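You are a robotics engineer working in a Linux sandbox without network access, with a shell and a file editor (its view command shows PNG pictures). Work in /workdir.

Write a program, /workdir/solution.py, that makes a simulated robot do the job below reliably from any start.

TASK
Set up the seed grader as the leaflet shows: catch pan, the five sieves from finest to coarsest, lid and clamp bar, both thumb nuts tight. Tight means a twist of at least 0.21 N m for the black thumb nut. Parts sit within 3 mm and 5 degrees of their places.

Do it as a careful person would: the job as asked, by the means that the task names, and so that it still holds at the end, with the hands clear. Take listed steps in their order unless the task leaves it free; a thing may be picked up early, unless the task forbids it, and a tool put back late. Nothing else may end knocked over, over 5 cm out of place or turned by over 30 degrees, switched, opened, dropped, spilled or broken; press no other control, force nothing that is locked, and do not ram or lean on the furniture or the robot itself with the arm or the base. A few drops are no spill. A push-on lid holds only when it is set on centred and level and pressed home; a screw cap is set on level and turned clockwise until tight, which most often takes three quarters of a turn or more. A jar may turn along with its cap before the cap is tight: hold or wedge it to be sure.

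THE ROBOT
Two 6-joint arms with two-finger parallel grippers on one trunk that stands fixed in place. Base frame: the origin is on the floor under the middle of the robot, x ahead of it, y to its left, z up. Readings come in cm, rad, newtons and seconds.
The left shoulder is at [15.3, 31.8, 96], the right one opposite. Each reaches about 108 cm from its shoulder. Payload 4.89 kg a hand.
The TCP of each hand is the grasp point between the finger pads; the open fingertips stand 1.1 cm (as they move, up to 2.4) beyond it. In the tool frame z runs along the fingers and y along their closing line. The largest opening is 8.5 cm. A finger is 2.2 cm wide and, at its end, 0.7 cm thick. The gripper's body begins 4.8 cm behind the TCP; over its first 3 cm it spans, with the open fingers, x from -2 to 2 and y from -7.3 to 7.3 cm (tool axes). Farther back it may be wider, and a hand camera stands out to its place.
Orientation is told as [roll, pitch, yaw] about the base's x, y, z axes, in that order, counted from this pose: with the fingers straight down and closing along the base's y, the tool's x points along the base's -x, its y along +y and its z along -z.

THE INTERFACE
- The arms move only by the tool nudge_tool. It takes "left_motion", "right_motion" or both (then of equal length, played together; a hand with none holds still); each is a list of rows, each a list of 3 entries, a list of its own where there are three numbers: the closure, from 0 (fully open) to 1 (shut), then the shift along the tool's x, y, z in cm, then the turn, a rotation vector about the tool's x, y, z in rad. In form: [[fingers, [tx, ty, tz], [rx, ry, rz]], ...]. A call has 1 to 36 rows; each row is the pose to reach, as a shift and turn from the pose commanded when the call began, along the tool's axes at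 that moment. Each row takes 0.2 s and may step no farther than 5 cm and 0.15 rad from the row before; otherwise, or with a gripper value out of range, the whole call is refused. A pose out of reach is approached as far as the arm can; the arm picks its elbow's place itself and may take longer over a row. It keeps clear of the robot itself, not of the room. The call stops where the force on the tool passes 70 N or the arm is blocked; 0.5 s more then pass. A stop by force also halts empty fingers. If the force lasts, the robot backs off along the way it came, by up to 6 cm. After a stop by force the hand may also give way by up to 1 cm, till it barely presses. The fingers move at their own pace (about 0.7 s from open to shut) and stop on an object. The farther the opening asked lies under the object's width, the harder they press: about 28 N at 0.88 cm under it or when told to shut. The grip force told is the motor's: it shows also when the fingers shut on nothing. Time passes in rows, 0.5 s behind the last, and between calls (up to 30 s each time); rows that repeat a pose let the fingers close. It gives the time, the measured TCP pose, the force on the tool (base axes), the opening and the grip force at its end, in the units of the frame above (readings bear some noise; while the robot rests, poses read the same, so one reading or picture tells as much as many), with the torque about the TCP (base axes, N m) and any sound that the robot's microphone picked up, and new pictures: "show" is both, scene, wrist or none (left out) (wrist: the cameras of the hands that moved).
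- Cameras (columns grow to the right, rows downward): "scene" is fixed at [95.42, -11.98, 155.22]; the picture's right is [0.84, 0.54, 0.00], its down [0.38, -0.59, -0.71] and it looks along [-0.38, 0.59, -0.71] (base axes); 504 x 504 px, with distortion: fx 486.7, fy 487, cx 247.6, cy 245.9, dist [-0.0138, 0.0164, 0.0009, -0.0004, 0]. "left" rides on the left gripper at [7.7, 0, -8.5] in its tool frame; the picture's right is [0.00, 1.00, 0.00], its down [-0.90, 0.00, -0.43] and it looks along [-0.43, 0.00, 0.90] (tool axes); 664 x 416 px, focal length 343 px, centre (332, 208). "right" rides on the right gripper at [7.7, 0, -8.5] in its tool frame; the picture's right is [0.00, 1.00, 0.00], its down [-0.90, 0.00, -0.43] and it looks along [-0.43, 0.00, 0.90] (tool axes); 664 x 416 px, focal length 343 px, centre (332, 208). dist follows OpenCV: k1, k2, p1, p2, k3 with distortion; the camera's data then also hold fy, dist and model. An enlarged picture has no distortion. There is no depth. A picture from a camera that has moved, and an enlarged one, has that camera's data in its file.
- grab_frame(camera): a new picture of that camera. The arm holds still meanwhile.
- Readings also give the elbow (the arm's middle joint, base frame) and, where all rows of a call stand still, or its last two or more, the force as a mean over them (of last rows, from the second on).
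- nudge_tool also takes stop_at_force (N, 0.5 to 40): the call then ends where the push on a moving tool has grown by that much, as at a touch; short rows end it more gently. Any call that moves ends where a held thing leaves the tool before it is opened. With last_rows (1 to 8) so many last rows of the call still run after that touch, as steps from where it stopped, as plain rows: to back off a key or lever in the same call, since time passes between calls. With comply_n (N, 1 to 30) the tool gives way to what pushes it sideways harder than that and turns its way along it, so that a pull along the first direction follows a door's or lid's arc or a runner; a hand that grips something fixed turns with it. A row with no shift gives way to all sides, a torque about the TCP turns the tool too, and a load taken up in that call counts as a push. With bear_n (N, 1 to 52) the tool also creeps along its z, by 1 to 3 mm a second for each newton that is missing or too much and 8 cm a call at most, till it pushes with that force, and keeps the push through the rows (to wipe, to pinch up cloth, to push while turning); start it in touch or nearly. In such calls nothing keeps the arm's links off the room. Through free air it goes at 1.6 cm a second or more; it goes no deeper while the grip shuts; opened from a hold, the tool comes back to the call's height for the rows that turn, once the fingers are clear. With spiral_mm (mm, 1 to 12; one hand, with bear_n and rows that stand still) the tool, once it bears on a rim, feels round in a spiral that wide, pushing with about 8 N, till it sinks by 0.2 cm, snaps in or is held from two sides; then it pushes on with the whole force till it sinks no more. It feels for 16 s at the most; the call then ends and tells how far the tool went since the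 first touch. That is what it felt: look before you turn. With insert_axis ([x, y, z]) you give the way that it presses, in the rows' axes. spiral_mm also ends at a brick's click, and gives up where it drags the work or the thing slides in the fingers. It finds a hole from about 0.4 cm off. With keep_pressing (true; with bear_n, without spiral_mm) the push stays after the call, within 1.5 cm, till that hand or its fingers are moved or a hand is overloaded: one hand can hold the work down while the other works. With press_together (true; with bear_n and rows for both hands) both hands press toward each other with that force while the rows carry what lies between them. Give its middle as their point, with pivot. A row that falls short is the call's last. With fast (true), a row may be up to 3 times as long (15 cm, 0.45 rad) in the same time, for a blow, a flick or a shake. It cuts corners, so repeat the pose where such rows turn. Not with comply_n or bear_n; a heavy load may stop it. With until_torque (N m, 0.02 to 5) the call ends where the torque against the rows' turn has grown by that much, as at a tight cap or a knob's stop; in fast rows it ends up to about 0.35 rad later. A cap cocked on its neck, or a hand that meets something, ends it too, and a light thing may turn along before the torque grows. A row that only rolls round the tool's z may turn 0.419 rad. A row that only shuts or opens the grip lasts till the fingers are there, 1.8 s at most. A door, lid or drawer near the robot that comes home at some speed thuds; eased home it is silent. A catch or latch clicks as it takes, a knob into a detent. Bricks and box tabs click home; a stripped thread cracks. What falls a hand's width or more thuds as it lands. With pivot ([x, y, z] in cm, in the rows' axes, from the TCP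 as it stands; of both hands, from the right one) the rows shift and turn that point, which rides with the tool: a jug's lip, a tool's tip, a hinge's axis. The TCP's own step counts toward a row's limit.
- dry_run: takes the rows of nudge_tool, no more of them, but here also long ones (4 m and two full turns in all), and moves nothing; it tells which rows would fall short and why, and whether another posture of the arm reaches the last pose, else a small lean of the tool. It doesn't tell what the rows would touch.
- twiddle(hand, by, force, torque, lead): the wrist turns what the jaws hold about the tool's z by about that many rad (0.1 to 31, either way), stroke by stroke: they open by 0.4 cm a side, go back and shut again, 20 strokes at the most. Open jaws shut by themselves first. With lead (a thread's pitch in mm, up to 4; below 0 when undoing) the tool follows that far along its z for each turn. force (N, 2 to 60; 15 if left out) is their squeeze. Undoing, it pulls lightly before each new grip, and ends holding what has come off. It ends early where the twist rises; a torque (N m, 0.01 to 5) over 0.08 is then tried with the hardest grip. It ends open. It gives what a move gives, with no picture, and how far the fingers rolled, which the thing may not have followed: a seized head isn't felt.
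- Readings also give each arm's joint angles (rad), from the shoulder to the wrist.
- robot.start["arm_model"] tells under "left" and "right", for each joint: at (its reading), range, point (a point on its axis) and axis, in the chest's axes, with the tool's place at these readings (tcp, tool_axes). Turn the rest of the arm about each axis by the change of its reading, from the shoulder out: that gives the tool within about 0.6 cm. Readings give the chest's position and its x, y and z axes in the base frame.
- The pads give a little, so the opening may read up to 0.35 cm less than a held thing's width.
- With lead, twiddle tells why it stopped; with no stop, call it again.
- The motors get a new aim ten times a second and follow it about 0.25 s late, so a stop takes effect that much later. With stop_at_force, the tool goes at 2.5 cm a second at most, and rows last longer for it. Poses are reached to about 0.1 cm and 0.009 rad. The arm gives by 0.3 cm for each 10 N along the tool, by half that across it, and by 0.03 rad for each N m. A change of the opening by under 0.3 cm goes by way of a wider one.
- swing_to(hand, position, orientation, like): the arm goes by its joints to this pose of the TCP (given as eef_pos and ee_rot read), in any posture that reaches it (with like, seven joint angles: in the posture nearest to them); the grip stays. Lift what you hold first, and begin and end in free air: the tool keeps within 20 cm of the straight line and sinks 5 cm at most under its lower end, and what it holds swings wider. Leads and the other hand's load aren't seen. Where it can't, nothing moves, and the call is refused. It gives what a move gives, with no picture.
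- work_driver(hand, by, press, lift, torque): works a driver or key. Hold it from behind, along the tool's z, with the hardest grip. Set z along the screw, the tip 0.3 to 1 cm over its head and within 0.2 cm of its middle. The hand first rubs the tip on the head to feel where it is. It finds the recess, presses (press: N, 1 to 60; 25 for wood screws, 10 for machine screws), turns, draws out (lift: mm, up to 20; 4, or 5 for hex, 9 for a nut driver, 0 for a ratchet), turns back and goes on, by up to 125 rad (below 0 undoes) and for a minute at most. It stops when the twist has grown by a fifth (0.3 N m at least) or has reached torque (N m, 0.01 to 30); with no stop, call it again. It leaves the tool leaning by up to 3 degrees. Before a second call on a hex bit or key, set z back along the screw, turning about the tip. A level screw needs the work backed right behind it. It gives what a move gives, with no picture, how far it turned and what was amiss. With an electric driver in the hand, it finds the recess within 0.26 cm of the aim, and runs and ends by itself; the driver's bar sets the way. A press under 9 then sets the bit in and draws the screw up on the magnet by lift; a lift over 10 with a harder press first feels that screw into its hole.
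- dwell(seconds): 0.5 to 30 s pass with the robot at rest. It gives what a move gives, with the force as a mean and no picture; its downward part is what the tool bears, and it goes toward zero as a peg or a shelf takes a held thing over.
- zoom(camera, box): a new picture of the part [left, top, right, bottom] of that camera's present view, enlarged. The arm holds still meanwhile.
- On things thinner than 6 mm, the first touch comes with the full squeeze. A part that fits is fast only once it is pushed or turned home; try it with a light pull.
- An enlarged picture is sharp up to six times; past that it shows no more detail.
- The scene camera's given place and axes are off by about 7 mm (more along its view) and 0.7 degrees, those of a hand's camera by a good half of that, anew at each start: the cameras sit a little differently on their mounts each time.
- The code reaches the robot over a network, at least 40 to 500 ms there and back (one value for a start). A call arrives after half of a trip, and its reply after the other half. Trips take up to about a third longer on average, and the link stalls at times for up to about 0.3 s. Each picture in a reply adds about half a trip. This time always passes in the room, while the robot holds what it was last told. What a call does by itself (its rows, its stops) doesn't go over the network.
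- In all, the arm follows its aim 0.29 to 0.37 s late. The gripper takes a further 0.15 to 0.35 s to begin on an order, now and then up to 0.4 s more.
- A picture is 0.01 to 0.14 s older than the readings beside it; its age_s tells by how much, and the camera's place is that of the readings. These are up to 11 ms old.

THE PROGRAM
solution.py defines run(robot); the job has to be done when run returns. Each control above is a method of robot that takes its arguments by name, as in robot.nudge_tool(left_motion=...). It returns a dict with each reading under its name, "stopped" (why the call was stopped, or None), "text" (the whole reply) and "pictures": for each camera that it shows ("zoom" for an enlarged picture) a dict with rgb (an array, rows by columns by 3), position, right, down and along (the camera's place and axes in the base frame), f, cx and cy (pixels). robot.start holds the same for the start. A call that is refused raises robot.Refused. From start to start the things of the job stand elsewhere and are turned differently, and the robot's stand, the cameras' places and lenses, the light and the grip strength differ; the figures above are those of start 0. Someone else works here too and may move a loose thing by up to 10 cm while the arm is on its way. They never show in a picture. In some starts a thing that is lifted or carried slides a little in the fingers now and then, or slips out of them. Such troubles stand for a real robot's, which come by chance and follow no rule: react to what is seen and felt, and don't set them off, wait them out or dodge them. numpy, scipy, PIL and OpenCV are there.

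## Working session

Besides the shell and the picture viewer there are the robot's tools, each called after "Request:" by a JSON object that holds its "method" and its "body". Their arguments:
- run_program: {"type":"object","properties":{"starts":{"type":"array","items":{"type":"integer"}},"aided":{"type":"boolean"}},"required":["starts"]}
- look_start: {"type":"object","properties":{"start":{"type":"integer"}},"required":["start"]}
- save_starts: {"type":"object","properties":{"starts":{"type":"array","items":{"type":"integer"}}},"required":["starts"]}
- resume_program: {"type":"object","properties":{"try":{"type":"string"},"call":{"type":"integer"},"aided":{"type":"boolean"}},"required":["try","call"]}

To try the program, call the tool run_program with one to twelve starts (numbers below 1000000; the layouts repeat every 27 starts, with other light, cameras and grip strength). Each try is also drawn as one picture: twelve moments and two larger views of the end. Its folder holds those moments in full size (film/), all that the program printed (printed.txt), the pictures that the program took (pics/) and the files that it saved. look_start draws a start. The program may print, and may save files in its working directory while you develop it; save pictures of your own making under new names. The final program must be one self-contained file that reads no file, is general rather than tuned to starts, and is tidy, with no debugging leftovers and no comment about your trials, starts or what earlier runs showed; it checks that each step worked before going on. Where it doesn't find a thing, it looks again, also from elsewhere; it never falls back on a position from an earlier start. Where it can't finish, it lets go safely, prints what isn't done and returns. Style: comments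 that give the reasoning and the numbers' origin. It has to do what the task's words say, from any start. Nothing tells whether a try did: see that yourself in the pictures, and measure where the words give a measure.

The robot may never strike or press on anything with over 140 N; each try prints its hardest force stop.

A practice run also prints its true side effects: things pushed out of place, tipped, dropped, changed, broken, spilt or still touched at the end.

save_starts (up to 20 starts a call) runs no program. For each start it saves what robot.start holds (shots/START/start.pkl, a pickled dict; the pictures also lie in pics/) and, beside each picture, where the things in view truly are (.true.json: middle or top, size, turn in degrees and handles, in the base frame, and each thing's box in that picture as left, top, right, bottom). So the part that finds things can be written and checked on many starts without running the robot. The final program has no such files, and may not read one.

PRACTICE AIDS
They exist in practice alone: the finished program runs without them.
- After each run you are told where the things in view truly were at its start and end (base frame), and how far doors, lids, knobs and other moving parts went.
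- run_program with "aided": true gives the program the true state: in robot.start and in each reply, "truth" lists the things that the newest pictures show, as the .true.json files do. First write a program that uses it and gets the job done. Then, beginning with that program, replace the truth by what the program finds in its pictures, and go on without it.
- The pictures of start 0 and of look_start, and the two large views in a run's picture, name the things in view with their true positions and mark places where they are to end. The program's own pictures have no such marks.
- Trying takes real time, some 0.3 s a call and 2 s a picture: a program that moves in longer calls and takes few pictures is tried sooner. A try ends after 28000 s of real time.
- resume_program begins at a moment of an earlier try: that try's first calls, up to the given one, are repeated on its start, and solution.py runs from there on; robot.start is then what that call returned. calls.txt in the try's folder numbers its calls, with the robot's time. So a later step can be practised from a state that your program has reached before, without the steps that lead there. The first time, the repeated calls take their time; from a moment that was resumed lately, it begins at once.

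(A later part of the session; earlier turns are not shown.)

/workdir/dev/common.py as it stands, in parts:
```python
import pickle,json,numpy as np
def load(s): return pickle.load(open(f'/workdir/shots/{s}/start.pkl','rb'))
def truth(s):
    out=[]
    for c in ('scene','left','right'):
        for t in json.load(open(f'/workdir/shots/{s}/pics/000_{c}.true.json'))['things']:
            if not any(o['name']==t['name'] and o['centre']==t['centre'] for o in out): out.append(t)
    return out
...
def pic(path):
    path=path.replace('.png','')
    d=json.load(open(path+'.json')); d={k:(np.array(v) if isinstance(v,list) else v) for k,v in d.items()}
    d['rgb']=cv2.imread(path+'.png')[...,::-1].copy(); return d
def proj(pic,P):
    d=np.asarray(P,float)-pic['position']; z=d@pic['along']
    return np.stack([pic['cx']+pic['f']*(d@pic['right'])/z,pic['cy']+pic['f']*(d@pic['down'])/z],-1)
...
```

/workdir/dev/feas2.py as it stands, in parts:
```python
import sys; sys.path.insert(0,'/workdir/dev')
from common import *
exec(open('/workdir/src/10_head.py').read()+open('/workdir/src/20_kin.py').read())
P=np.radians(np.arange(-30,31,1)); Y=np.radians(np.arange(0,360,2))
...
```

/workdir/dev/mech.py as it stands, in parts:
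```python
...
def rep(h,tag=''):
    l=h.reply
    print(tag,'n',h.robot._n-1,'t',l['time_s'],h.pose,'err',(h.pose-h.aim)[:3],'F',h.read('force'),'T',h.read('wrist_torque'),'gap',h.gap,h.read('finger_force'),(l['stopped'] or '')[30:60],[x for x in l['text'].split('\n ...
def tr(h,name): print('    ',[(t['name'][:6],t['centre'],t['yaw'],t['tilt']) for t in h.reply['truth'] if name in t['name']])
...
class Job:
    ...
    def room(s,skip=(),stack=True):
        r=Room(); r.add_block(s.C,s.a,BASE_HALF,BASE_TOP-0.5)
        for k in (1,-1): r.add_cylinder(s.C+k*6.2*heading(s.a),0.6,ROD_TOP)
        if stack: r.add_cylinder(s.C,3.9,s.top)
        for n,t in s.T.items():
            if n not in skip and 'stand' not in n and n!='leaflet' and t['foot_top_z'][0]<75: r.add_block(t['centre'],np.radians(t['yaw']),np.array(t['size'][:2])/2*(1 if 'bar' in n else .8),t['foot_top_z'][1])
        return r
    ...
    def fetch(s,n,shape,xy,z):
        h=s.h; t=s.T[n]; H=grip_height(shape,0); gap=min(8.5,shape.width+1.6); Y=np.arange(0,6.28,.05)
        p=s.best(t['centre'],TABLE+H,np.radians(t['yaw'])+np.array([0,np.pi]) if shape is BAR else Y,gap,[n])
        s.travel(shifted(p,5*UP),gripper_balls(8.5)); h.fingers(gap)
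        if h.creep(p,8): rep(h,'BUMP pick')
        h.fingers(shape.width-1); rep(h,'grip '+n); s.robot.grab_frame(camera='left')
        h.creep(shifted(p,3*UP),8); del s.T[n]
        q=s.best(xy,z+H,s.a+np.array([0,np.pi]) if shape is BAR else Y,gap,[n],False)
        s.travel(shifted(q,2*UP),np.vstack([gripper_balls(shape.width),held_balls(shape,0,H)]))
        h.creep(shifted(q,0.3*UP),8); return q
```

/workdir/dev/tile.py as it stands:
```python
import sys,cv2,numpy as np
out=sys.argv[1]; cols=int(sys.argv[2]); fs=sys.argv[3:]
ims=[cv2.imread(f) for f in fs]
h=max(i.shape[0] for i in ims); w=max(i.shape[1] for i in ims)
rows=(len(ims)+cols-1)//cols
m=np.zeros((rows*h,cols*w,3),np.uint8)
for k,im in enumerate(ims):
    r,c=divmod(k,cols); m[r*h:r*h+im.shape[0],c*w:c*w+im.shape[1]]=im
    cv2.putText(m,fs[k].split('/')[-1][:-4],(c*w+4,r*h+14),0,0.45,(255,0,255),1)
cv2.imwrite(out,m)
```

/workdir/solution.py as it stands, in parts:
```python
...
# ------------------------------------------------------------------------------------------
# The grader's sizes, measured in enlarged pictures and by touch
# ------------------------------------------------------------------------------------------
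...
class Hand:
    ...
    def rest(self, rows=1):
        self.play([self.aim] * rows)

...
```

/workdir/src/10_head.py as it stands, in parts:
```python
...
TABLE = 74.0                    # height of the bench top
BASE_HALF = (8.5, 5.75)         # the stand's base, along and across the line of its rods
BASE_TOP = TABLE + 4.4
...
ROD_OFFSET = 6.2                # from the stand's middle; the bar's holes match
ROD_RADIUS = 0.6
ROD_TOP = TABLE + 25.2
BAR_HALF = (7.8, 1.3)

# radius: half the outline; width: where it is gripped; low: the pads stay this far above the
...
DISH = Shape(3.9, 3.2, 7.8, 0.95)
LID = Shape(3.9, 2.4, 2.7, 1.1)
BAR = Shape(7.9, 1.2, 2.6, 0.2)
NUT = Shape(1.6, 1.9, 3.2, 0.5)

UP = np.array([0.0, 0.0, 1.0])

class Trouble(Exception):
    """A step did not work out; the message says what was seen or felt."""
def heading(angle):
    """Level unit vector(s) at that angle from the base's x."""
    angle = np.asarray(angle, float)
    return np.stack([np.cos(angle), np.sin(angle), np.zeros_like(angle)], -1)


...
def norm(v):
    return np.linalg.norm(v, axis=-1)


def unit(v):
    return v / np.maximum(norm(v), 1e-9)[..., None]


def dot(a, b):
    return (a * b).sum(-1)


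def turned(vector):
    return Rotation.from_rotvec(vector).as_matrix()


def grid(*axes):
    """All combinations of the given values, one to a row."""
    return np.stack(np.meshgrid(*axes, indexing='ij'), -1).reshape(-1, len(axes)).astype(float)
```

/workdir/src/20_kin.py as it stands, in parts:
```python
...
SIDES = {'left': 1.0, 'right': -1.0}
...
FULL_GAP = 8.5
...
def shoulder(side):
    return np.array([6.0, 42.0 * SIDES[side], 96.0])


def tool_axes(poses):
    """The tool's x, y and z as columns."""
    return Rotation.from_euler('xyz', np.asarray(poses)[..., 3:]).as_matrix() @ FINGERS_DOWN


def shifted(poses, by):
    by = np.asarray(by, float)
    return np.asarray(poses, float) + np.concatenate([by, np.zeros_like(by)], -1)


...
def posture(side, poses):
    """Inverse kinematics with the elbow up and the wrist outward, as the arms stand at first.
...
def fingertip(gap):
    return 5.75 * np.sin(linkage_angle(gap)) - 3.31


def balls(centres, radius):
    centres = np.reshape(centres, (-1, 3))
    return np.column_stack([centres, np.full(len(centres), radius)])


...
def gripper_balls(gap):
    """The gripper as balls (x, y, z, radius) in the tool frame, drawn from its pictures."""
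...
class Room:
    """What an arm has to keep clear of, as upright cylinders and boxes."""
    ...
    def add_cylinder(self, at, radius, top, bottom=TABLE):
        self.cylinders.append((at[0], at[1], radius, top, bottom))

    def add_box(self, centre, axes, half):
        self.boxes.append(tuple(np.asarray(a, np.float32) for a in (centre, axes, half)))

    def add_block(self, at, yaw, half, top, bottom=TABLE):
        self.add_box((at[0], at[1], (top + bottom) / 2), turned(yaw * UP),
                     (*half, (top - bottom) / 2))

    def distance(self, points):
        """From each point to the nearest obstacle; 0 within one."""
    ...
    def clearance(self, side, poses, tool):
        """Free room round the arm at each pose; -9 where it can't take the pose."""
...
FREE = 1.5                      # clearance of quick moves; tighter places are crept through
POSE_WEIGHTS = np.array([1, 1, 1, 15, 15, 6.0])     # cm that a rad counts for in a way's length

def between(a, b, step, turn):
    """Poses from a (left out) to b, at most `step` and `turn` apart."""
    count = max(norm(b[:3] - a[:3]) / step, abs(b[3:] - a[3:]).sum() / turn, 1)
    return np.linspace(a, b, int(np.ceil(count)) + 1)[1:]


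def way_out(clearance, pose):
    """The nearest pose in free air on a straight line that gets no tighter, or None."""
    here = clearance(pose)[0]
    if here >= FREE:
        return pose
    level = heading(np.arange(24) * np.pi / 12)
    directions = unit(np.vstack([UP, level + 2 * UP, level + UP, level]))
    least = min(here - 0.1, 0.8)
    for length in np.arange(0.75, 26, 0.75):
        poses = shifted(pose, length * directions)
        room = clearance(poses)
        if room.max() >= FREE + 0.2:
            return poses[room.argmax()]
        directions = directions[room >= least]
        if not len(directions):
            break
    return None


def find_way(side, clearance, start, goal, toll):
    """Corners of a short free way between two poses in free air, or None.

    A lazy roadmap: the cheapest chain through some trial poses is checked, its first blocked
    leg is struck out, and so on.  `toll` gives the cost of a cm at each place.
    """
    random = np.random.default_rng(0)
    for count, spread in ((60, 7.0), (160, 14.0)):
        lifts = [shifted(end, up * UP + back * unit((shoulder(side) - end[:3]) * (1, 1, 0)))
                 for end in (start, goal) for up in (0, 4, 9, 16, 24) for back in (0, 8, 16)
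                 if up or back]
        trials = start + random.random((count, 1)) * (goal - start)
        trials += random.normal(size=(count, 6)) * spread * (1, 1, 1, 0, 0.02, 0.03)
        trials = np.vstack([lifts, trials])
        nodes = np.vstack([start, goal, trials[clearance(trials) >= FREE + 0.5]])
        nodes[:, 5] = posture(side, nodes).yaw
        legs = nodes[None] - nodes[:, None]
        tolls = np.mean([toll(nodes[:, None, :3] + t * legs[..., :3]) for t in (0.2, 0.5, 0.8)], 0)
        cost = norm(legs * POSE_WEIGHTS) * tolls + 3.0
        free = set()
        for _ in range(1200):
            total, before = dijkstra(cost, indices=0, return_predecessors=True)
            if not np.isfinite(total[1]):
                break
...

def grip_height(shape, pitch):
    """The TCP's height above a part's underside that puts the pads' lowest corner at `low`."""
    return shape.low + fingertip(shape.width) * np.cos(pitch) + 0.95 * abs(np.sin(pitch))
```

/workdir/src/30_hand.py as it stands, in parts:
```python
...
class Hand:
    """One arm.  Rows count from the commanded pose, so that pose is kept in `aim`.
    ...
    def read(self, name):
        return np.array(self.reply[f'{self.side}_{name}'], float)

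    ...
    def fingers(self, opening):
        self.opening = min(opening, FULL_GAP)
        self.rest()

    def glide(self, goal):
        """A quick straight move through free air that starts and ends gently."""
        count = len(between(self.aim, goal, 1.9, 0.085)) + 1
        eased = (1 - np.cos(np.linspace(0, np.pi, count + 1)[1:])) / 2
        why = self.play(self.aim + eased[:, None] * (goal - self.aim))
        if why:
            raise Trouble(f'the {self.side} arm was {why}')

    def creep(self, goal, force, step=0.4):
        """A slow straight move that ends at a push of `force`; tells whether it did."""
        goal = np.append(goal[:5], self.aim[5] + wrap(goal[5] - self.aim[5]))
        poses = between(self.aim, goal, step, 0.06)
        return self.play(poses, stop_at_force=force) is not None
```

```bash
cd /workdir; python3 - <<'E'
s=open('src/20_kin.py').read()
a=s.index('def way_out'); b=s.index('def find_way')
s=s[:a]+'''def way_out(clearance, pose):
    """Corners of a way from a tight place, such as between the rods, to open air, or None.

    Straight rays are sent out, in place and turn at once, as far as the room gets no tighter.
    If none gets out, new rays start from the most promising ends.
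    """
    here = clearance(pose)[0]
    if here >= OPEN_AIR:
        return [pose]
    random = np.random.default_rng(0)
    for least in (min(here - 0.1, 1.2), min(here - 0.15, 0.7), min(here - 0.2, 0.3)):
        ways = [[pose]]
        for _ in range(6):
            parent = random.integers(len(ways), size=300)
            ends = np.array([way[-1] for way in ways])[parent]
            steps = random.normal(size=ends.shape) * random.choice([0.1, 1], ends.shape)
            steps[:, 2], steps[:, 3], steps[0] = abs(steps[:, 2]), 0, (0, 0, 1, 0, 0, 0)
            steps = 0.6 * unit(steps) / POSE_WEIGHTS
            alive, merit = np.arange(len(ends)), np.full(len(ends), -np.inf)
            while len(alive):
                room = clearance(ends[alive] + steps[alive])
                alive, room = alive[room >= least], room[room >= least]
                ends[alive] += steps[alive]
                if (room >= OPEN_AIR).any():
                    best = alive[room.argmax()]
                    return ways[parent[best]] + [ends[best]]
                gone = norm((ends[alive] - pose) * POSE_WEIGHTS)
                merit[alive] = room + 0.15 * gone
                alive = alive[gone < 35]
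            ways = [ways[parent[i]] + [ends[i]] for i in np.argsort(-merit)[:25]]
    return None


'''+s[b:]
s=s.replace('''POSE_WEIGHTS =''','''OPEN_AIR = 2.6                  # more than the gripper has anywhere between the rods
CRUISE = TABLE + 9.0            # lowest TCP on a way: what it holds passes over small things
POSE_WEIGHTS =''')
s=s.replace('''        trials = np.vstack([lifts, trials])
''','''        trials = np.vstack([lifts, trials])
        trials[:, 2] = np.maximum(trials[:, 2], CRUISE)
''')
s=s[:s.index('def grip_height')]
open('src/20_kin.py','w').write(s)
E
cat > src/40_plan.py <<'E'
# ------------------------------------------------------------------------------------------
# The bench as far as it is known, and how to take hold of what lies on it
# ------------------------------------------------------------------------------------------
# Where a part lies or is to go: the middle of its underside, and its heading.
Place = namedtuple('Place', 'at yaw')

# How a part is held: by which hand, at what pitch, and how far along the bar from its middle.
Grip = namedtuple('Grip', 'side pitch offset')

# Below -30 degrees the camera, then under the hand, would sweep things off the bench.
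PITCHES = np.radians([-30, -25, -20, *range(-16, 17, 2), 20, 25, 30, 35, 40, 45, 50])


def open_gap(shape):
    """Opening for taking a part or letting it go: 0.7 cm to spare a side, if there is that."""
    return min(shape.width + 1.4, FULL_GAP)


def grip_height(shape, pitch):
    """The TCP's height above a part's underside that puts the pads' lowest corner at `low`."""
    return shape.low + fingertip(shape.width) * np.cos(pitch) + 0.95 * abs(np.sin(pitch))


def holding(shape, at, pitch, offset, yaw):
    """Pose(s) of a hand that holds the part level at `at`."""
    pitch, offset, yaw = np.broadcast_arrays(pitch, offset, yaw)
    tcp = at + offset[..., None] * heading(yaw) + grip_height(shape, pitch)[..., None] * UP
    return np.concatenate([tcp, np.stack([0 * pitch, pitch, yaw], -1)], -1)


def load_balls(shape, grip):
    """The gripper with a part in it, as balls in the tool frame."""
    if shape is BAR:
        part = balls(grid(np.linspace(-7.3, 7.3, 15), [-0.8, 0.8], [0.6]), 0.65)
    else:
        rim = heading(np.arange(24) * np.pi / 12) * (shape.radius - 0.55)
        part = balls([rim + z * UP for z in (0.6, shape.height - 0.6)], 0.65)
    pose = holding(shape, np.zeros(3), grip.pitch, grip.offset, 0.0)
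    part[:, :3] = (part[:, :3] - pose[:3]) @ tool_axes(pose)
    return np.vstack([gripper_balls(shape.width), part])


def yaws_at(shape, place, step):
    """The pads must lie along the bar's sides; round parts may be taken from any side."""
    if shape is BAR:
        return place.yaw + np.array([0, np.pi])
    return np.radians(np.arange(0, 360, step))


def merits(room, side, shape, poses, lifts):
    """How good these holding poses are: mostly their clearance, up to 1.5 cm.

    The hand also has to rise from them by each of `lifts`.  A stretched arm and a wrist near
    its stop count against a pose, as they leave no room for corrections.
    """
    flat = poses.reshape(-1, 6)
    merit = np.full(len(flat), 1.5)
    for lift in lifts:
        good = merit > 0
        if good.any():
            merit[good] = np.minimum(merit[good], room.clearance(
                side, shifted(flat[good], lift * UP), gripper_balls(open_gap(shape))))
    arm = posture(side, shifted(flat, max(lifts) * UP))
    ease = (1 - 0.12 * np.clip(2.5 - arm.spare, 0, 3) - 0.01 * abs(arm.roll)
            - 0.5 * np.maximum(abs(arm.roll) - 2.6, 0) - 0.1 * abs(flat[:, 4]))
    return np.where(merit > 0, merit * ease, -1.0).reshape(poses.shape[:-1])


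def longest_stroke(merit):
    """Count and last index of the longest run of usable yaws, which go once round."""
    best, run = (0, 0), 0
    for index, usable in enumerate(np.tile(merit > 0.45, 2)):
        run = run + 1 if usable else 0
        best = max(best, (min(run, len(merit)), index % len(merit)))
    return best


class Site:
    """A place to take a part from or to bring it to, with the room that a hand has there."""

    def __init__(self, room, shape, place, lifts, step, screwed=False):
        self.room, self.shape, self.place = room, shape, place
        self.lifts, self.step, self.screwed = lifts, step, screwed

    def rate(self, grips):
        """The merit of each grip at its best yaw; a nut also needs a good stroke to be turned."""
        yaws = yaws_at(self.shape, self.place, self.step)
        result = np.zeros(len(grips))
        for side in SIDES:
            mine = [i for i, grip in enumerate(grips) if grip.side == side]
            if not mine:
                continue
            pitch, offset = np.array([grips[i][1:] for i in mine]).T
            poses = holding(self.shape, self.place.at, pitch[:, None], offset[:, None], yaws)
            merit = merits(self.room, side, self.shape, poses, self.lifts)
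            result[mine] = merit.max(1)
            if self.screwed:
                stroke = np.array([longest_stroke(row)[0] - 1 for row in merit]) * self.step
                result[mine] = np.minimum(stroke / 150, 1) * 1.5 - 0.5 * abs(pitch)
        return result

    def options(self, grip):
        poses = holding(self.shape, self.place.at, grip.pitch, grip.offset,
                        yaws_at(self.shape, self.place, 2))
        poses[:, 5] = posture(grip.side, poses).yaw
        return poses, merits(self.room, grip.side, self.shape, poses, self.lifts)

    def pose(self, grip, near_yaw):
        """The best holding pose for this grip; of equally good ones that nearest `near_yaw`."""
        poses, merit = self.options(grip)
        best = (merit - 0.02 * abs(poses[:, 5] - near_yaw)).argmax()
        if merit[best] <= 0:
            raise Trouble(f'the {grip.side} hand has no room at {self.place.at.round(1)}')
        return poses[best]

    def stroke(self, grip):
        """The pose from which a nut can be turned clockwise farthest, and how far that is."""
        poses, merit = self.options(grip)
        count, last = longest_stroke(merit)
        if count < 15:
            raise Trouble(f'the {grip.side} hand has no room to turn the nut')
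        whole = np.radians(2 * (count - 1))
        angle = min(whole, 4.0)
        return poses[last] - (0, 0, 0, 0, 0, (whole - angle) / 2), angle


def grips_for(shape, sides):
    offsets = (-3.0, 0.0, 3.0) if shape is BAR else (0.0,)
    return [Grip(side, pitch, offset) for side in sides for pitch in PITCHES for offset in offsets]


def best_grip(grips, here, there):
    """Merit and grip that suit two sites best, given their ratings.

    Off its middle the bar is held less surely.  With the camera under a leaning hand, the held
    part is seen edge on.
    """
    merit = 0.85 * np.minimum(here, there) + 0.15 * np.maximum(here, there)
    merit -= [0.06 * abs(grip.offset) + 0.5 * max(-0.25 - grip.pitch, 0) for grip in grips]
    merit[np.minimum(here, there) <= 0] = -1
    return merit.max(), grips[merit.argmax()]


class Bench:
    """Where everything is, as last seen."""

    def __init__(self):
        self.stand = None           # Place
        self.loose = {}             # name: Place, of the parts that lie on the bench
        self.fitted = []            # names of the parts on the stand
        self.tall = []              # boxes round the leaflet and the like
        self.area = None            # outline of where parts were found: surely bench top

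    def rod(self, which):
        return self.stand.at * (1, 1, 0) + which * ROD_OFFSET * heading(self.stand.yaw)

    def seat(self, name):
        """Where the part belongs."""
        part = PARTS[name]
        return Place(self.rod(part.rod) + part.level * UP, self.stand.yaw)

    def room(self, without=(), stack=True):
        room = Room()
        # The pads come within 0.95 cm of the base by design; 0.5 cm less keeps that from
        # hiding how near they are to the rods.
        room.add_block(*self.stand, BASE_HALF, BASE_TOP if stack else BASE_TOP - 0.5)
        for which in (-1, 1):
            room.add_cylinder(self.rod(which), ROD_RADIUS, ROD_TOP - THREAD_LENGTH)
            if which not in without:
                room.add_cylinder(self.rod(which), THREAD_RADIUS, ROD_TOP)
        places = dict(self.loose)
        if stack:
            places.update({name: self.seat(name) for name in self.fitted})
        for name, (at, yaw) in places.items():
            shape = PARTS[name].shape
            if name in without:
                continue
            if shape is BAR:
                room.add_block(at, yaw, BAR_HALF, at[2] + shape.height, at[2])
            else:
                room.add_cylinder(at, shape.radius, at[2] + shape.height, at[2])
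        for box in self.tall:
            room.add_box(*box)
        return room

    def inset(self, points):
        """How far within the known bench area the points lie."""
        edges = np.roll(self.area, -1, 0) - self.area
        inward = unit(np.stack([-edges[:, 1], edges[:, 0]], -1))
        return (points[..., :2] @ inward.T - dot(self.area, inward)).min(-1)

    def carrying_toll(self, points):
        """A part is best carried low and over the bench, where a slip does least harm."""
        return 1 + (points[..., 2] - CRUISE).clip(0) / 10 + (-self.inset(points)).clip(0, 6)

    def site_on_bench(self, name, place, step=8):
        return Site(self.room([name]), PARTS[name].shape, place, (0, LOOK_LIFT), step)

    def site_on_stand(self, name):
        part, seat = PARTS[name], self.seat(name)
        over_rods = ROD_TOP + HOVER - part.level
        if part.shape is NUT:
            return Site(self.room([part.rod, name, 'clamp bar']), NUT, seat, (0, over_rods), 6,
                        screwed=True)
        lift = over_rods if part.shape is BAR else NESTING + HOVER
        return Site(self.room([name], stack=False), part.shape, seat, (0, lift), 2)

    def free_spots(self, name):
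        """Up to 14 places, well apart, where the part could be put down with room round it."""
        low, high = self.area.min(0), self.area.max(0)
        points = grid(np.arange(low[0], high[0]), np.arange(low[1], high[1]), [TABLE])
        space = np.minimum(self.room([name]).distance(points) - PARTS[name].shape.radius, 5)
        space = np.minimum(space, self.inset(points)) - 0.02 * norm(points - self.stand.at)
        spots = []
        while len(spots) < 14 and space.max() > 0.5:
            spots.append(points[space.argmax()])
            space[norm(points - spots[-1]) < 5] = 0
        yaws = np.arange(6) * np.pi / 6 if PARTS[name].shape is BAR else [0.0]
        return [Place(at, yaw) for at in spots for yaw in yaws]

    def plan(self, name, relay_cost):
        """The grip for the part's next move, and a spot to put it down at, if it needs one.

        Where no grip suits both its place on the bench and its seat, the part goes to a spot
        from which it can be taken anew, by the other hand or at another pitch.
        """
        grips = grips_for(PARTS[name].shape, SIDES)
        start = self.loose[name]
        here = self.site_on_bench(name, start).rate(grips)
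        there = self.site_on_stand(name).rate(grips)
        merit, grip = best_grip(grips, here, there)
        best = (merit, grip, None)
        bound = min(best_grip(grips, site, np.full(len(grips), 1.5))[0] for site in (here, there))
        if merit < bound - relay_cost:
            for spot in self.free_spots(name):
                midway = self.site_on_bench(name, spot, 16).rate(grips)
                first, grip = best_grip(grips, here, midway)
                second = best_grip(grips, midway, there)[0]
                detour = (norm(spot.at - start.at) + norm(spot.at - self.stand.at)
                          - norm(start.at - self.stand.at))
                merit = 0.9 * min(first, second) + 0.1 * max(first, second)
                merit -= relay_cost + 0.003 * detour
                if min(first, second) > 0 and merit > best[0]:
                    best = (merit, grip, spot)
        if best[0] <= -1:
            raise Trouble(f'no hand can get at the {name}')
        return best[1:]


E
python3 - <<'E'
s=open('/workdir/src/10_head.py').read()
s=s.replace("""BAR_HALF = (7.8, 1.3)
""","""THREAD_RADIUS, THREAD_LENGTH = 0.4, 2.5
BAR_HALF = (7.8, 1.3)
NESTING = 0.6                   # a sieve's foot goes this deep into the dish below
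""")
s=s.replace("""UP = np.array""","""# In the leaflet's order; the meshes are 0.5, 1, 2, 3 and 5 mm.  level: the height of the seated
# part's underside; rod: which rod it goes on, 0 for the middle.
Part = namedtuple('Part', 'shape level rod')
PARTS = {name: Part(DISH, BASE_TOP + index * (DISH.height - NESTING), 0)
         for index, name in enumerate(('catch pan', 'blue sieve', 'green sieve', 'yellow sieve',
                                       'orange sieve', 'red sieve'))}
PARTS.update({'lid': Part(LID, TABLE + 20.1, 0), 'clamp bar': Part(BAR, TABLE + 22.5, 0),
              'first nut': Part(NUT, TABLE + 23.7, 1), 'second nut': Part(NUT, TABLE + 23.7, -1)})

HOVER = 0.5                     # a part is lined up this far above what it is to go onto
LOOK_LIFT = 6.5                 # a part is looked at from this far above its holding pose

UP = np.array""")
open('/workdir/src/10_head.py','w').write(s)
E
cat > dev/stub.py <<'E'
np.set_printoptions(precision=3,suppress=True,linewidth=160)
import time
def rep(h,tag=''):
    l=h.reply
    print(tag,'n',h.robot._n-1,'t',l['time_s'],h.pose,'err',(h.pose-h.aim)[:3],'F',h.read('force'),'T',h.read('wrist_torque'),'gap',h.gap,h.read('finger_force'),(l['stopped'] or '')[30:70],[x for x in l['text'].split('\n') if not x.startswith(('left_','right_','chest','time_s','left joints','right joints','stop','hardest'))])
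def tr(h,name): print('    ',[(t['name'][:6],t['centre'],t['yaw'],t['tilt']) for t in h.reply.get('truth',[]) if name.split()[-1 if 'nut' in name else 0] in t['name']])
def zoom_at(robot,pic,P,half):
    d=np.asarray(P,float)-pic['position']; z=d@pic['along']
    u,v=pic['cx']+pic['f']*(d@pic['right'])/z,pic['cy']+pic['f']*(d@pic['down'])/z; h=half*pic['f']/z
    return robot.zoom(camera='scene',box=[int(max(0,u-h)),int(max(0,v-h)),int(min(504,u+h)),int(min(504,v+h))])
def bench_from_truth(T):
    b=Bench()
    for t in T:
        n=t['name']; p=Place(np.array([*t['centre'][:2],TABLE]),np.radians(t['yaw']))
        if 'lid' in n: n='lid'
        if 'nut' in n: n='second nut' if 'first nut' in b.loose or 'first nut' in b.fitted else 'first nut'
        if 'stand' in n: b.stand=p
        elif n in PARTS:
            if t['foot_top_z'][0]<75: b.loose[n]=p
            else: b.fitted.append(n)
    b.area=cv2.convexHull(np.float32([p.at[:2] for p in [b.stand,*b.loose.values()]]))[:,0].astype(float)
    return b
class Job:
    def __init__(s,robot,T):
        s.robot=robot; s.hands={k:Hand(robot,k) for k in SIDES}; s.bench=bench_from_truth(T); s.home={}
        for k,h in s.hands.items():
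            p=h.aim.copy(); p[:3]=shoulder(k)+42*unit((p[:3]-shoulder(k))*(1,1,0))+16*UP; s.home[k]=p
    def travel(s,h,goal,tool=None,without=()):
        r=s.bench.room(without); toll=s.bench.carrying_toll if tool is not None else (lambda p:np.ones(p.shape[:-1]))
        tool=gripper_balls(h.opening) if tool is None else tool
        cl=lambda p:r.clearance(h.side,p,tool); t=time.process_time()
        goal=goal.copy(); goal[5]=posture(h.side,goal).yaw[0]
        a=way_out(cl,h.aim); b=way_out(cl,goal); assert a and b,(cl(h.aim),cl(goal),a,b)
        way=a[1:]+find_way(h.side,cl,a[-1],b[-1],toll)+b[-2::-1]; s.log=[]
        for w in way:
            m=cl(np.vstack([h.aim,between(h.aim,w,1.5,.08)])).min(); s.log.append((round(m,2),round(norm((w-h.aim)[:3]))))
            if m>FREE-0.15: h.glide(w)
            elif h.creep(w,8): rep(h,'BUMP')
    def use(s,side):
        for k,h in s.hands.items():
            if k!=side and norm(h.aim-s.home[k])>1: s.travel(h,s.home[k])
        return s.hands[side]
    def fetch(s,n,force=None):
        b=s.bench; sh=PARTS[n].shape
        for i in range(3):
            grip,spot=b.plan(n,0.25 if i==0 else 1.0) if force is None else (force,None); h=s.use(grip.side)
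            site=b.site_on_stand(n) if spot is None else b.site_on_bench(n,spot); ang=0
            if site.screwed: q,ang=site.stroke(grip)
            else: q=site.pose(grip,h.aim[5])
            p=b.site_on_bench(n,b.loose[n]).pose(grip,q[5])
            s.travel(h,shifted(p,LOOK_LIFT*UP)); h.fingers(open_gap(sh))
            if h.creep(p,8): rep(h,'BUMP pick')
            h.fingers(sh.width-1); h.creep(shifted(p,LOOK_LIFT*UP),8); del b.loose[n]
            s.travel(h,shifted(q,site.lifts[1]*UP),load_balls(sh,grip))
            s.note=(n,grip.side[0],round(np.degrees(grip.pitch)),float(grip.offset),None if spot is None else spot.at[:2].round().tolist(),round(np.degrees(ang)),float(min(x[0] for x in s.log)),len(s.log),sum(x[1] for x in s.log)); s.notes.append(s.note)
            if spot is None: return h,grip,q,ang
            h.creep(shifted(q,-.3*UP),4); h.fingers(open_gap(sh)); b.loose[n]=spot; h.creep(shifted(q,LOOK_LIFT*UP),8)
    notes=[]
E
cat > dev/mock.py <<'E'
import sys; sys.path.insert(0,'/workdir/dev')
from common import load,truth
exec(''.join(open('/workdir/'+f).read() for f in ('src/10_head.py','src/20_kin.py','src/30_hand.py','src/40_plan.py','dev/stub.py')))
def play(s,poses,**k): s.aim=np.array(poses)[-1].copy()
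Hand.play=play
class R: pass
for s in map(int,sys.argv[1:]):
    r=R(); r.start=load(s); J=Job(r,truth(s)); J.notes=[]; t=time.time()
    try:
        for n in PARTS:
            h,g,q,a=J.fetch(n); h.aim=q.copy(); h.opening=open_gap(PARTS[n].shape); J.bench.fitted.append(n)
        J.travel(h,J.home[h.side])
    except Exception as e: print('FAIL',n,repr(e)[:300])
    print(s,'%.0fs'%(time.time()-t),' '.join('%s:%s%d%s%s%s(%.1f,%d)'%(x[0][:3],x[1],x[2],'o' if x[3] else '','>' if x[4] else '','/%d'%x[5] if x[5] else '',x[6],x[8]) for x in J.notes),flush=True)
E
export OMP_NUM_THREADS=1 OPENBLAS_NUM_THREADS=1; (python3 dev/mock.py 16 20 0 25 13 > dev/a.txt 2>&1 & python3 dev/mock.py 1 2 23 12 17 > dev/b.txt 2>&1; wait); cat dev/a.txt dev/b.txt
```

```text
16 3s cat:l-8>(4.1,20) cat:r-6(0.6,38) blu:r-8(0.5,34) gre:l0>(4.3,16) gre:r-8(0.5,27) yel:r-10(0.5,49) ora:r-14(0.5,25) red:r16(0.5,31) lid:r25(0.6,38) cla:l45(0.5,39) fir:l-30/114(0.6,41) sec:r-30/118(0.6,47)
20 3s cat:l-2>(1.6,23) cat:r-4(0.8,51) blu:r-4(0.5,27) gre:r-6(0.5,45) yel:r-6(0.5,44) ora:l-8>(2.6,11) ora:r-10(0.5,29) red:r-14(0.5,33) lid:r20(0.6,49) cla:l50(0.5,35) fir:r-30/114(0.6,56) sec:r-30/134(0.6,39)
0 3s cat:l2(0.8,49) blu:l25>(5.2,12) blu:l0(0.5,59) gre:l0(0.5,64) yel:l0(0.5,40) ora:l0(0.5,35) red:l0(0.5,29) lid:l0(0.6,45) cla:l40o(0.5,44) fir:l0/229(0.6,40) sec:l0/229(0.6,53)
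25 3s cat:r2(0.8,56) blu:r0(0.5,21) gre:l30>(2.5,51) gre:r0(0.4,37) yel:r0(0.5,76) ora:l0>(5.7,3) ora:r-8(0.5,24) red:r0(0.5,46) lid:r-2(0.6,42) cla:r-14o(0.5,41) fir:r0/229(0.6,41) sec:r-30/128(0.6,52)
13 3s cat:l-2>(3.5,10) cat:r0(1.1,65) blu:r0(0.5,26) gre:l-6>(5.4,17) gre:r-2(0.5,34) yel:r-4(0.5,43) ora:l45>(3.9,15) ora:r-8(0.5,44) red:r-10(0.5,42) lid:r-12(0.6,66) cla:r50(0.5,32) fir:r-25/152(0.6,41) sec:r-25/124(0.6,29)
1 3s cat:l-10>(2.1,40) cat:r0(1.0,35) blu:r0(0.5,32) gre:l-4>(1.7,32) gre:r-2(0.5,21) yel:r-4(0.5,52) ora:r-8(0.5,29) red:r-10(0.5,54) lid:r-12(0.6,51) cla:l30o(0.5,32) fir:r-20/146(0.6,34) sec:l-25/136(0.6,37)
2 3s cat:l0(1.1,59) blu:l8>(2.2,13) blu:l0(0.5,43) gre:l0(0.5,45) yel:l10>(1.5,48) yel:l0(0.5,27) ora:l0(0.5,26) red:l0(0.5,47) lid:l0(0.6,46) cla:l40(0.5,33) fir:l16/229(0.6,40) sec:l6/229(0.6,34)
23 3s cat:r0(1.1,59) blu:r0(0.5,41) gre:l0>(5.6,21) gre:r0(0.5,28) yel:r-2(0.5,54) ora:r-2(0.5,31) red:r-16(0.5,60) lid:l25(0.6,43) cla:r25(0.5,37) fir:r45>(1.4,21) fir:r0/229(0.6,32) sec:r-30/140(0.6,34)
12 3s cat:l0(1.1,56) blu:l0(0.4,34) gre:l0(0.5,39) yel:l-10>(3.0,7) yel:l0(0.5,51) ora:l0(0.5,52) red:l0(0.5,44) lid:l2(0.6,46) cla:l0(0.5,35) fir:l2/229(0.6,36) sec:l0/229(0.6,38)
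17 3s cat:l-12>(2.8,19) cat:r2(0.9,49) blu:r0(0.5,65) gre:l-8>(3.6,28) gre:r0(0.5,37) yel:r0(0.4,51) ora:r0(0.5,37) red:r0(0.5,34) lid:r0(0.6,41) cla:r-4(0.5,36) fir:r0/229(0.6,44) sec:r-25/134(0.6,51)
```

```bash
cd /workdir; cat > dev/mech_run.py <<'E'
def run(robot):
    r=robot.grab_frame(camera='scene'); S=r['pictures']['scene']; J=Job(robot,r['truth'])
    for n in PARTS:
        h,g,q,ang=J.fetch(n); print(J.note); sh=PARTS[n].shape
        robot.grab_frame(camera=h.side)
        if sh is NUT:
            zoom_at(robot,S,h.aim[:3]-2*UP,7); h.rest(); rep(h,'above'); return
        h.creep(shifted(q,-1*UP),4,0.1); 
        if sh is not DISH: rep(h,'touch'); tr(h,n)
        h.creep(shifted(q,-1*UP),12,0.1); print('press',h.pose-q); tr(h,n)
        h.fingers(open_gap(sh)); J.bench.fitted.append(n)
        h.creep(shifted(q,3*UP),8) if sh is not DISH else None
        J.travel(h,shifted(J.home[h.side],[10,-15,-5]),without=list(PARTS)[:6] if sh is DISH else ())
E
cat src/[1-4]*.py dev/stub.py dev/mech_run.py > solution.py
```

```text
(no output)
```

Request:
{"method": "run_program", "body": {"starts": [12], "aided": true}}

```text
start 12: the program ran to its end; ended at 494 s after 165 calls; force stops 0; side effects: sieve nut is still touched; picture: runs/013_start12/film.png
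truly, at the start (base frame, cm): seed grader stand middle [67.9, 59.7, 86.6], turned 113.0 degrees; catch pan middle [47.1, 65.8, 75.6], turned -14.0 degrees; blue sieve middle [67.0, 38.0, 75.6], turned 75.0 degrees; green sieve middle [37.1, 78.8, 75.6], turned -130.0 degrees; yellow sieve middle [79.0, 44.7, 75.6], turned 109.0 degrees; orange sieve middle [46.5, 86.5, 75.6], turned 27.0 degrees; red sieve middle [75.6, 27.8, 75.6], turned 179.0 degrees; white sieve lid middle [29.7, 69.9, 75.2], turned -109.0 degrees; clamp bar middle [51.2, 47.9, 74.6], turned 95.0 degrees; black thumb nut middle [89.5, 55.7, 74.9], turned -161.0 degrees; black thumb nut middle [58.5, 32.9, 74.9], turned 171.0 degrees; orange nozzle middle [15.8, 91.0, 76.8], turned -45.0 degrees; grey cage middle [24.0, 85.6, 76.1], turned -45.0 degrees; grey cage middle [28.6, 90.2, 76.1], turned -45.0 degrees; orange nozzle middle [12.7, 94.0, 76.8], turned -45.0 degrees; orange nozzle middle [9.7, 97.1, 76.8], turned -45.0 degrees
truly, at the end (base frame, cm): seed grader stand middle [67.9, 59.7, 86.6], turned 113.0 degrees; catch pan middle [67.9, 59.7, 80.0], turned -10.0 degrees; blue sieve middle [67.8, 59.7, 82.6], turned 77.0 degrees; green sieve middle [67.7, 59.7, 85.2], turned -128.0 degrees; yellow sieve middle [67.8, 59.7, 87.8], turned 114.0 degrees; orange sieve middle [67.8, 59.7, 90.4], turned 33.0 degrees; red sieve middle [67.9, 59.7, 93.0], turned -163.0 degrees; white sieve lid middle [67.9, 59.7, 95.2], turned -108.0 degrees; clamp bar middle [67.9, 59.8, 97.2], turned 113.0 degrees; black thumb nut middle [65.5, 65.5, 100.8], turned -16.0 degrees; black thumb nut middle [58.5, 32.9, 74.9], turned 171.0 degrees; leaflet middle [77.2, 83.4, 87.3], turned -52.0 degrees
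('catch pan', 'l', 0, 0.0, None, 0, 1.05, 3, 56)
press [ 0.09   0.01   0.102  0.    -0.001  0.   ]
     [('catch ', [67.9, 59.7, 80.0], -10.0, 0)]
('blue sieve', 'l', 0, 0.0, None, 0, 0.37, 3, 34)
press [ 0.04   0.02  -0.018  0.005 -0.003  0.   ]
     [('blue s', [68.0, 59.7, 82.6], 75.0, 0)]
('green sieve', 'l', 0, 0.0, None, 0, 0.45, 3, 39)
press [ 0.02   0.     0.052 -0.002 -0.002  0.   ]
     [('green ', [67.8, 59.7, 85.2], -130.0, 0)]
('yellow sieve', 'l', 0, 0.0, None, 0, 0.45, 4, 51)
press [ 0.05   0.04  -0.028  0.     0.     0.001]
     [('yellow', [68.0, 59.7, 87.8], 110.0, 0)]
('orange sieve', 'l', 0, 0.0, None, 0, 0.45, 4, 52)
press [ 0.04  -0.04   0.002 -0.002 -0.002  0.003]
     [('orange', [67.9, 59.7, 90.4], 27.0, 0)]
('red sieve', 'l', 0, 0.0, None, 0, 0.45, 3, 44)
press [ 0.01   0.08   0.062  0.002 -0.002  0.   ]
     [('red si', [67.9, 59.8, 93.0], 180.0, 0)]
('lid', 'l', 2, 0.0, None, 0, 0.55, 3, 46)
touch n 128 t 388.5 [67.92  59.7   97.64   0.     0.035 -0.106] err [0.02 0.   0.  ] F [-0.7  0.   1.3] T [-0.04 -0.03 -0.01] gap 2.76 41.2  the force on the tool changed by as muc []
     [('white ', [67.9, 59.7, 95.2], -108.0, 0)]
press [ 0.     0.     0.021  0.     0.    -0.001]
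     [('white ', [67.9, 59.7, 95.2], -108.0, 0)]
('clamp bar', 'l', 0, 0.0, None, 0, 0.52, 3, 35)
touch n 146 t 439.3 [67.88  59.77  99.88   0.002 -0.007 -1.168] err [-0.02  0.07 -0.  ] F [ 0.5  0.7 -0.8] T [-0.09 -0.04  0.02] gap 2.57 37.8 the force on the tool changed by as much []
     [('clamp ', [67.9, 59.8, 97.9], 113.0, 1)]
press [ 0.04   0.08   0.437  0.002 -0.005  0.   ]
     [('clamp ', [67.9, 59.8, 97.6], 113.0, 4)]
('first nut', 'l', 2, 0.0, None, 229, 0.63, 3, 36)
above n 165 t 493.8 [ 65.5    65.5   102.58    0.002   0.035   2.578] err [0.023 0.093 0.001] F [0.4 0.2 0.6] T [0.01 0.02 0.01] gap 3.05 41.6  []
```

```bash
cd /workdir; head -18 runs/013_start12/printed.txt | cut -c1-200
```

```text
('catch pan', 'l', 0, 0.0, None, 0, 1.05, 3, 56)
press [ 0.09   0.01   0.102  0.    -0.001  0.   ]
     [('catch ', [67.9, 59.7, 80.0], -10.0, 0)]
('blue sieve', 'l', 0, 0.0, None, 0, 0.37, 3, 34)
press [ 0.04   0.02  -0.018  0.005 -0.003  0.   ]
     [('blue s', [68.0, 59.7, 82.6], 75.0, 0)]
('green sieve', 'l', 0, 0.0, None, 0, 0.45, 3, 39)
press [ 0.02   0.     0.052 -0.002 -0.002  0.   ]
     [('green ', [67.8, 59.7, 85.2], -130.0, 0)]
('yellow sieve', 'l', 0, 0.0, None, 0, 0.45, 4, 51)
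press [ 0.05   0.04  -0.028  0.     0.     0.001]
     [('yellow', [68.0, 59.7, 87.8], 110.0, 0)]
('orange sieve', 'l', 0, 0.0, None, 0, 0.45, 4, 52)
press [ 0.04  -0.04   0.002 -0.002 -0.002  0.003]
     [('orange', [67.9, 59.7, 90.4], 27.0, 0)]
('red sieve', 'l', 0, 0.0, None, 0, 0.45, 3, 44)
press [ 0.01   0.08   0.062  0.002 -0.002  0.   ]
     [('red si', [67.9, 59.8, 93.0], 180.0, 0)]
```

```bash
cd /workdir; tail -3 runs/013_start12/calls.txt; cd runs/013_start12/pics;  python3 ../../../dev/tile.py ../../../dev/t.png 2 $(ls *left.png | tail -3) *zoom.png; cd /workdir; cat > dev/mech_run2.py <<'E'
def run(robot):
    h=Hand(robot,'left'); h.opening=2.2
    def t(tag): 
        print(tag,h.pose[[2,5]],'F',h.read('force'),'T',h.read('wrist_torque'),h.gap,(h.reply['stopped'] or '')[30:130],[(x['centre'],x['yaw'],x['tilt'],x['foot_top_z'][0]) for x in h.reply['truth'] if 'nut' in x['name'] and x['centre'][2]>80],[x for x in h.reply['text'].split('\n') if not x.startswith(('left_','right_','chest','time_s','left joints','right joints','stop','hardest'))])
    robot.grab_frame(camera='scene')
    h.creep(shifted(h.aim,-3*UP),4,0.1); t('touch')
    h.play([shifted(h.aim,-0.15*UP)]*2); t('load')
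    for i in range(7):
        h.play(between(h.aim,h.aim-[0,0,0.02,0,0,0.55],1,0.1),until_torque=0.25); t('turn')
    h.play([shifted(h.aim,0.4*UP)]*2); t('pull')
    h.play([shifted(h.aim,-0.25*UP)]*2); t('back')
    for i in range(5):
        h.reply=robot.twiddle(hand='left',by=6.28,force=15,torque=0.3,lead=1.25); t('tw'); print(h.reply['stopped'])
        if h.reply['stopped']: break
E
cat src/[1-4]*.py dev/stub.py dev/mech_run2.py > solution.py
```

```text
163 491.9 s grab_frame
164 492.4 s zoom
165 493.8 s nudge_tool
```

View /workdir/dev/t.png

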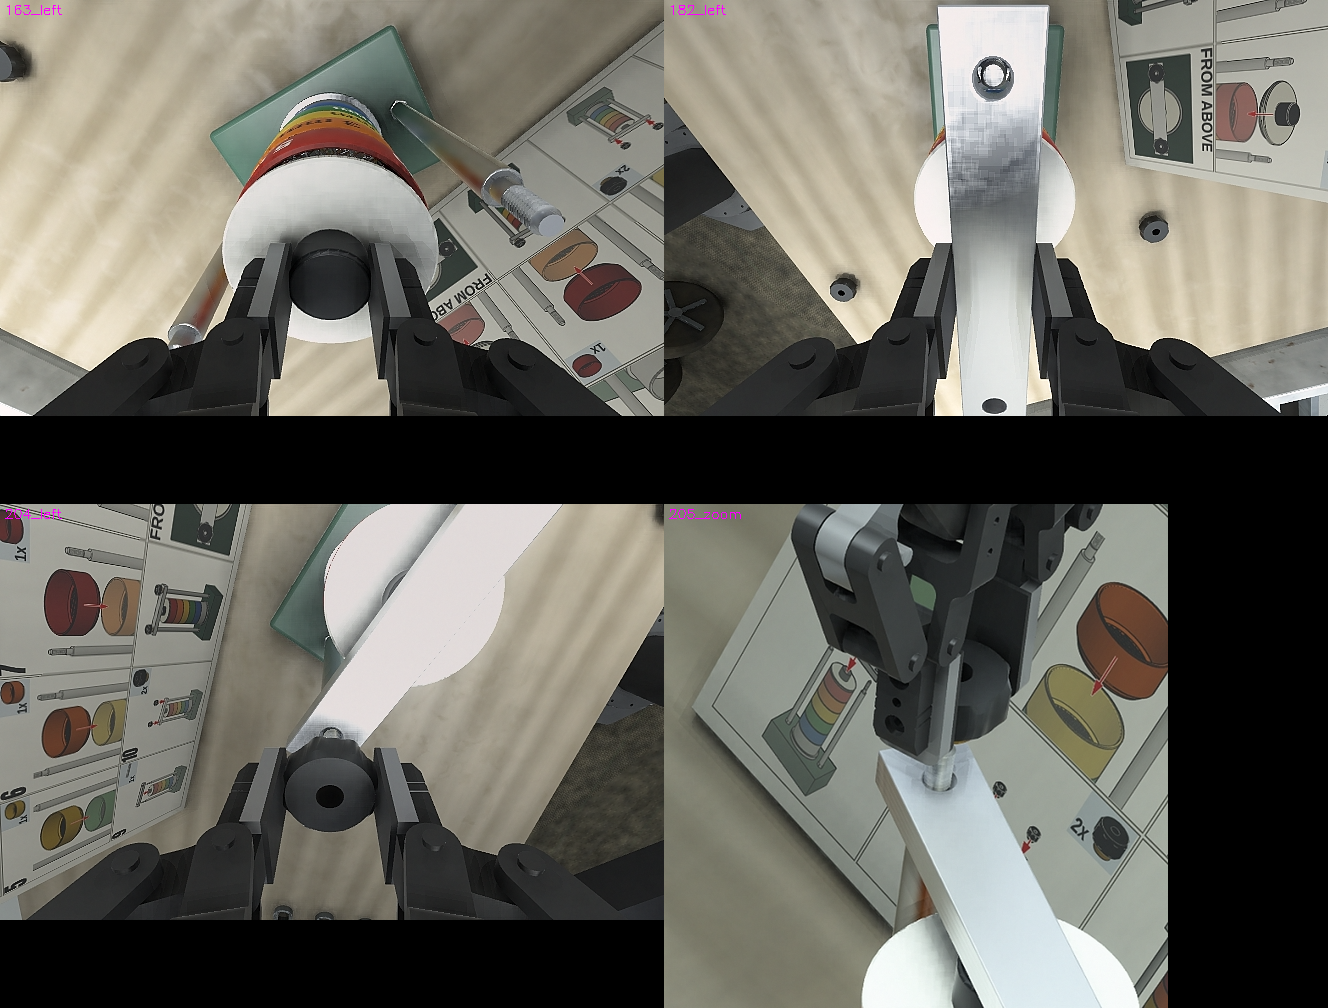

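Request:
{"method": "resume_program", "body": {"try": "013_start12", "call": 165, "aided": true}}

```text
start 12: the program ran to its end; ended at 671 s after 17 calls; force stops 0; side effects: none; picture: runs/014_start12/film.png
truly, at the start (base frame, cm): seed grader stand middle [67.9, 59.7, 86.6], turned 113.0 degrees; catch pan middle [47.1, 65.8, 75.6], turned -14.0 degrees; blue sieve middle [67.0, 38.0, 75.6], turned 75.0 degrees; green sieve middle [37.1, 78.8, 75.6], turned -130.0 degrees; yellow sieve middle [79.0, 44.7, 75.6], turned 109.0 degrees; orange sieve middle [46.5, 86.5, 75.6], turned 27.0 degrees; red sieve middle [75.6, 27.8, 75.6], turned 179.0 degrees; white sieve lid middle [29.7, 69.9, 75.2], turned -109.0 degrees; clamp bar middle [51.2, 47.9, 74.6], turned 95.0 degrees; black thumb nut middle [89.5, 55.7, 74.9], turned -161.0 degrees; black thumb nut middle [58.5, 32.9, 74.9], turned 171.0 degrees; orange nozzle middle [15.8, 91.0, 76.8], turned -45.0 degrees; grey cage middle [24.0, 85.6, 76.1], turned -45.0 degrees; grey cage middle [28.6, 90.2, 76.1], turned -45.0 degrees; orange nozzle middle [12.7, 94.0, 76.8], turned -45.0 degrees; orange nozzle middle [9.7, 97.1, 76.8], turned -45.0 degrees
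truly, at the end (base frame, cm): seed grader stand middle [67.9, 59.7, 86.6], turned 113.0 degrees; catch pan middle [67.9, 59.8, 80.0], turned -9.0 degrees; blue sieve middle [67.8, 59.8, 82.6], turned 77.0 degrees; green sieve middle [67.8, 59.7, 85.2], turned -128.0 degrees; yellow sieve middle [67.8, 59.7, 87.8], turned 114.0 degrees; orange sieve middle [67.8, 59.7, 90.4], turned 33.0 degrees; red sieve middle [67.9, 59.7, 93.0], turned -163.0 degrees; white sieve lid middle [67.9, 59.7, 95.2], turned -108.0 degrees; clamp bar middle [67.9, 59.8, 97.2], turned 113.0 degrees; black thumb nut middle [65.4, 65.5, 98.8], turned 123.0 degrees; black thumb nut middle [58.5, 32.9, 74.9], turned 171.0 degrees; leaflet middle [77.2, 83.4, 87.3], turned -52.0 degrees
touch [101.8     2.578] F [-1.4  1.1  0.2] T [-0.01  0.03  0.  ] 3.07  the force on the tool changed by as much as was asked; the commanded pose now lies on the row's lin [([65.5, 65.4, 100.0], -16.0, 1, 99.1)] []
load [101.79    2.578] F [-0.4  0.1  1.5] T [ 0.02  0.04 -0.02] 3.07  [([65.5, 65.4, 100.0], -16.0, 1, 99.1)] []
turn [101.6     2.028] F [-0.7  0.5  0.1] T [0.01 0.05 0.01] 3.07  [([65.5, 65.4, 99.8], -48.0, 1, 98.8)] []
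turn [101.59    1.476] F [-1.5 -0.7  0.1] T [ 0.01  0.   -0.02] 3.07  [([65.5, 65.4, 99.8], -80.0, 1, 98.8)] []
turn [101.54    0.927] F [-0.9  0.1 -0.3] T [0.03 0.02 0.02] 3.07  [([65.4, 65.4, 99.8], -111.0, 1, 98.8)] []
turn [101.54    0.377] F [0.3 0.1 0.3] T [0.01 0.01 0.02] 3.07  [([65.4, 65.4, 99.8], -143.0, 1, 98.8)] []
turn [101.51   -0.174] F [ 1.9  0.  -0.9] T [ 0.04 -0.01 -0.01] 3.07  [([65.4, 65.4, 99.7], -174.0, 1, 98.8)] []
turn [101.5    -0.723] F [0.6 0.2 0.4] T [0.02 0.   0.  ] 3.07  [([65.5, 65.5, 99.7], 154.0, 1, 98.8)] []
turn [101.47   -1.272] F [-0.2 -0.6 -0.5] T [0.   0.   0.01] 3.07  [([65.5, 65.5, 99.7], 123.0, 1, 98.7)] []
pull [101.88   -1.272] F [ 0.2  0.8 -0.1] T [ 0.   -0.05  0.  ] 3.07  [([65.5, 65.5, 100.1], 123.0, 1, 99.1)] []
back [101.65   -1.272] F [ 0.1 -0.3  0.9] T [ 0.01 -0.02 -0.04] 3.07  [([65.5, 65.5, 99.9], 123.0, 1, 98.9)] []
tw [101.55   -1.269] F [0.4 0.6 0.5] T [-0.03  0.01 -0.04] 4.62  [([65.4, 65.4, 99.3], 122.0, 0, 98.4)] ['fingers rolled: 6.283', 'strokes: 3']
None
tw [101.5    -1.262] F [-0.1  0.   0. ] T [-0.03 -0.02  0.05] 4.62  [([65.4, 65.4, 99.2], 122.0, 0, 98.3)] ['fingers rolled: 6.283', 'strokes: 3']
None
tw [101.35   -1.263] F [ 0.1 -0.4 -0.9] T [-0.01 -0.03  0.01] 4.62  [([65.4, 65.5, 99.1], 122.0, 0, 98.1)] ['fingers rolled: 6.283', 'strokes: 3']
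None
tw [101.26  -1.26] F [-0.2  0.2 -0.4] T [0. 0. 0.] 4.62  [([65.4, 65.5, 99.0], 123.0, 0, 98.0)] ['fingers rolled: 6.283', 'strokes: 3']
None
tw [101.15   -1.258] F [ 0.4 -0.4 -0.2] T [0.   0.01 0.  ] 4.7  [([65.4, 65.5, 98.8], 123.0, 0, 97.9)] ['fingers rolled: 6.283', 'strokes: 3']
None
```

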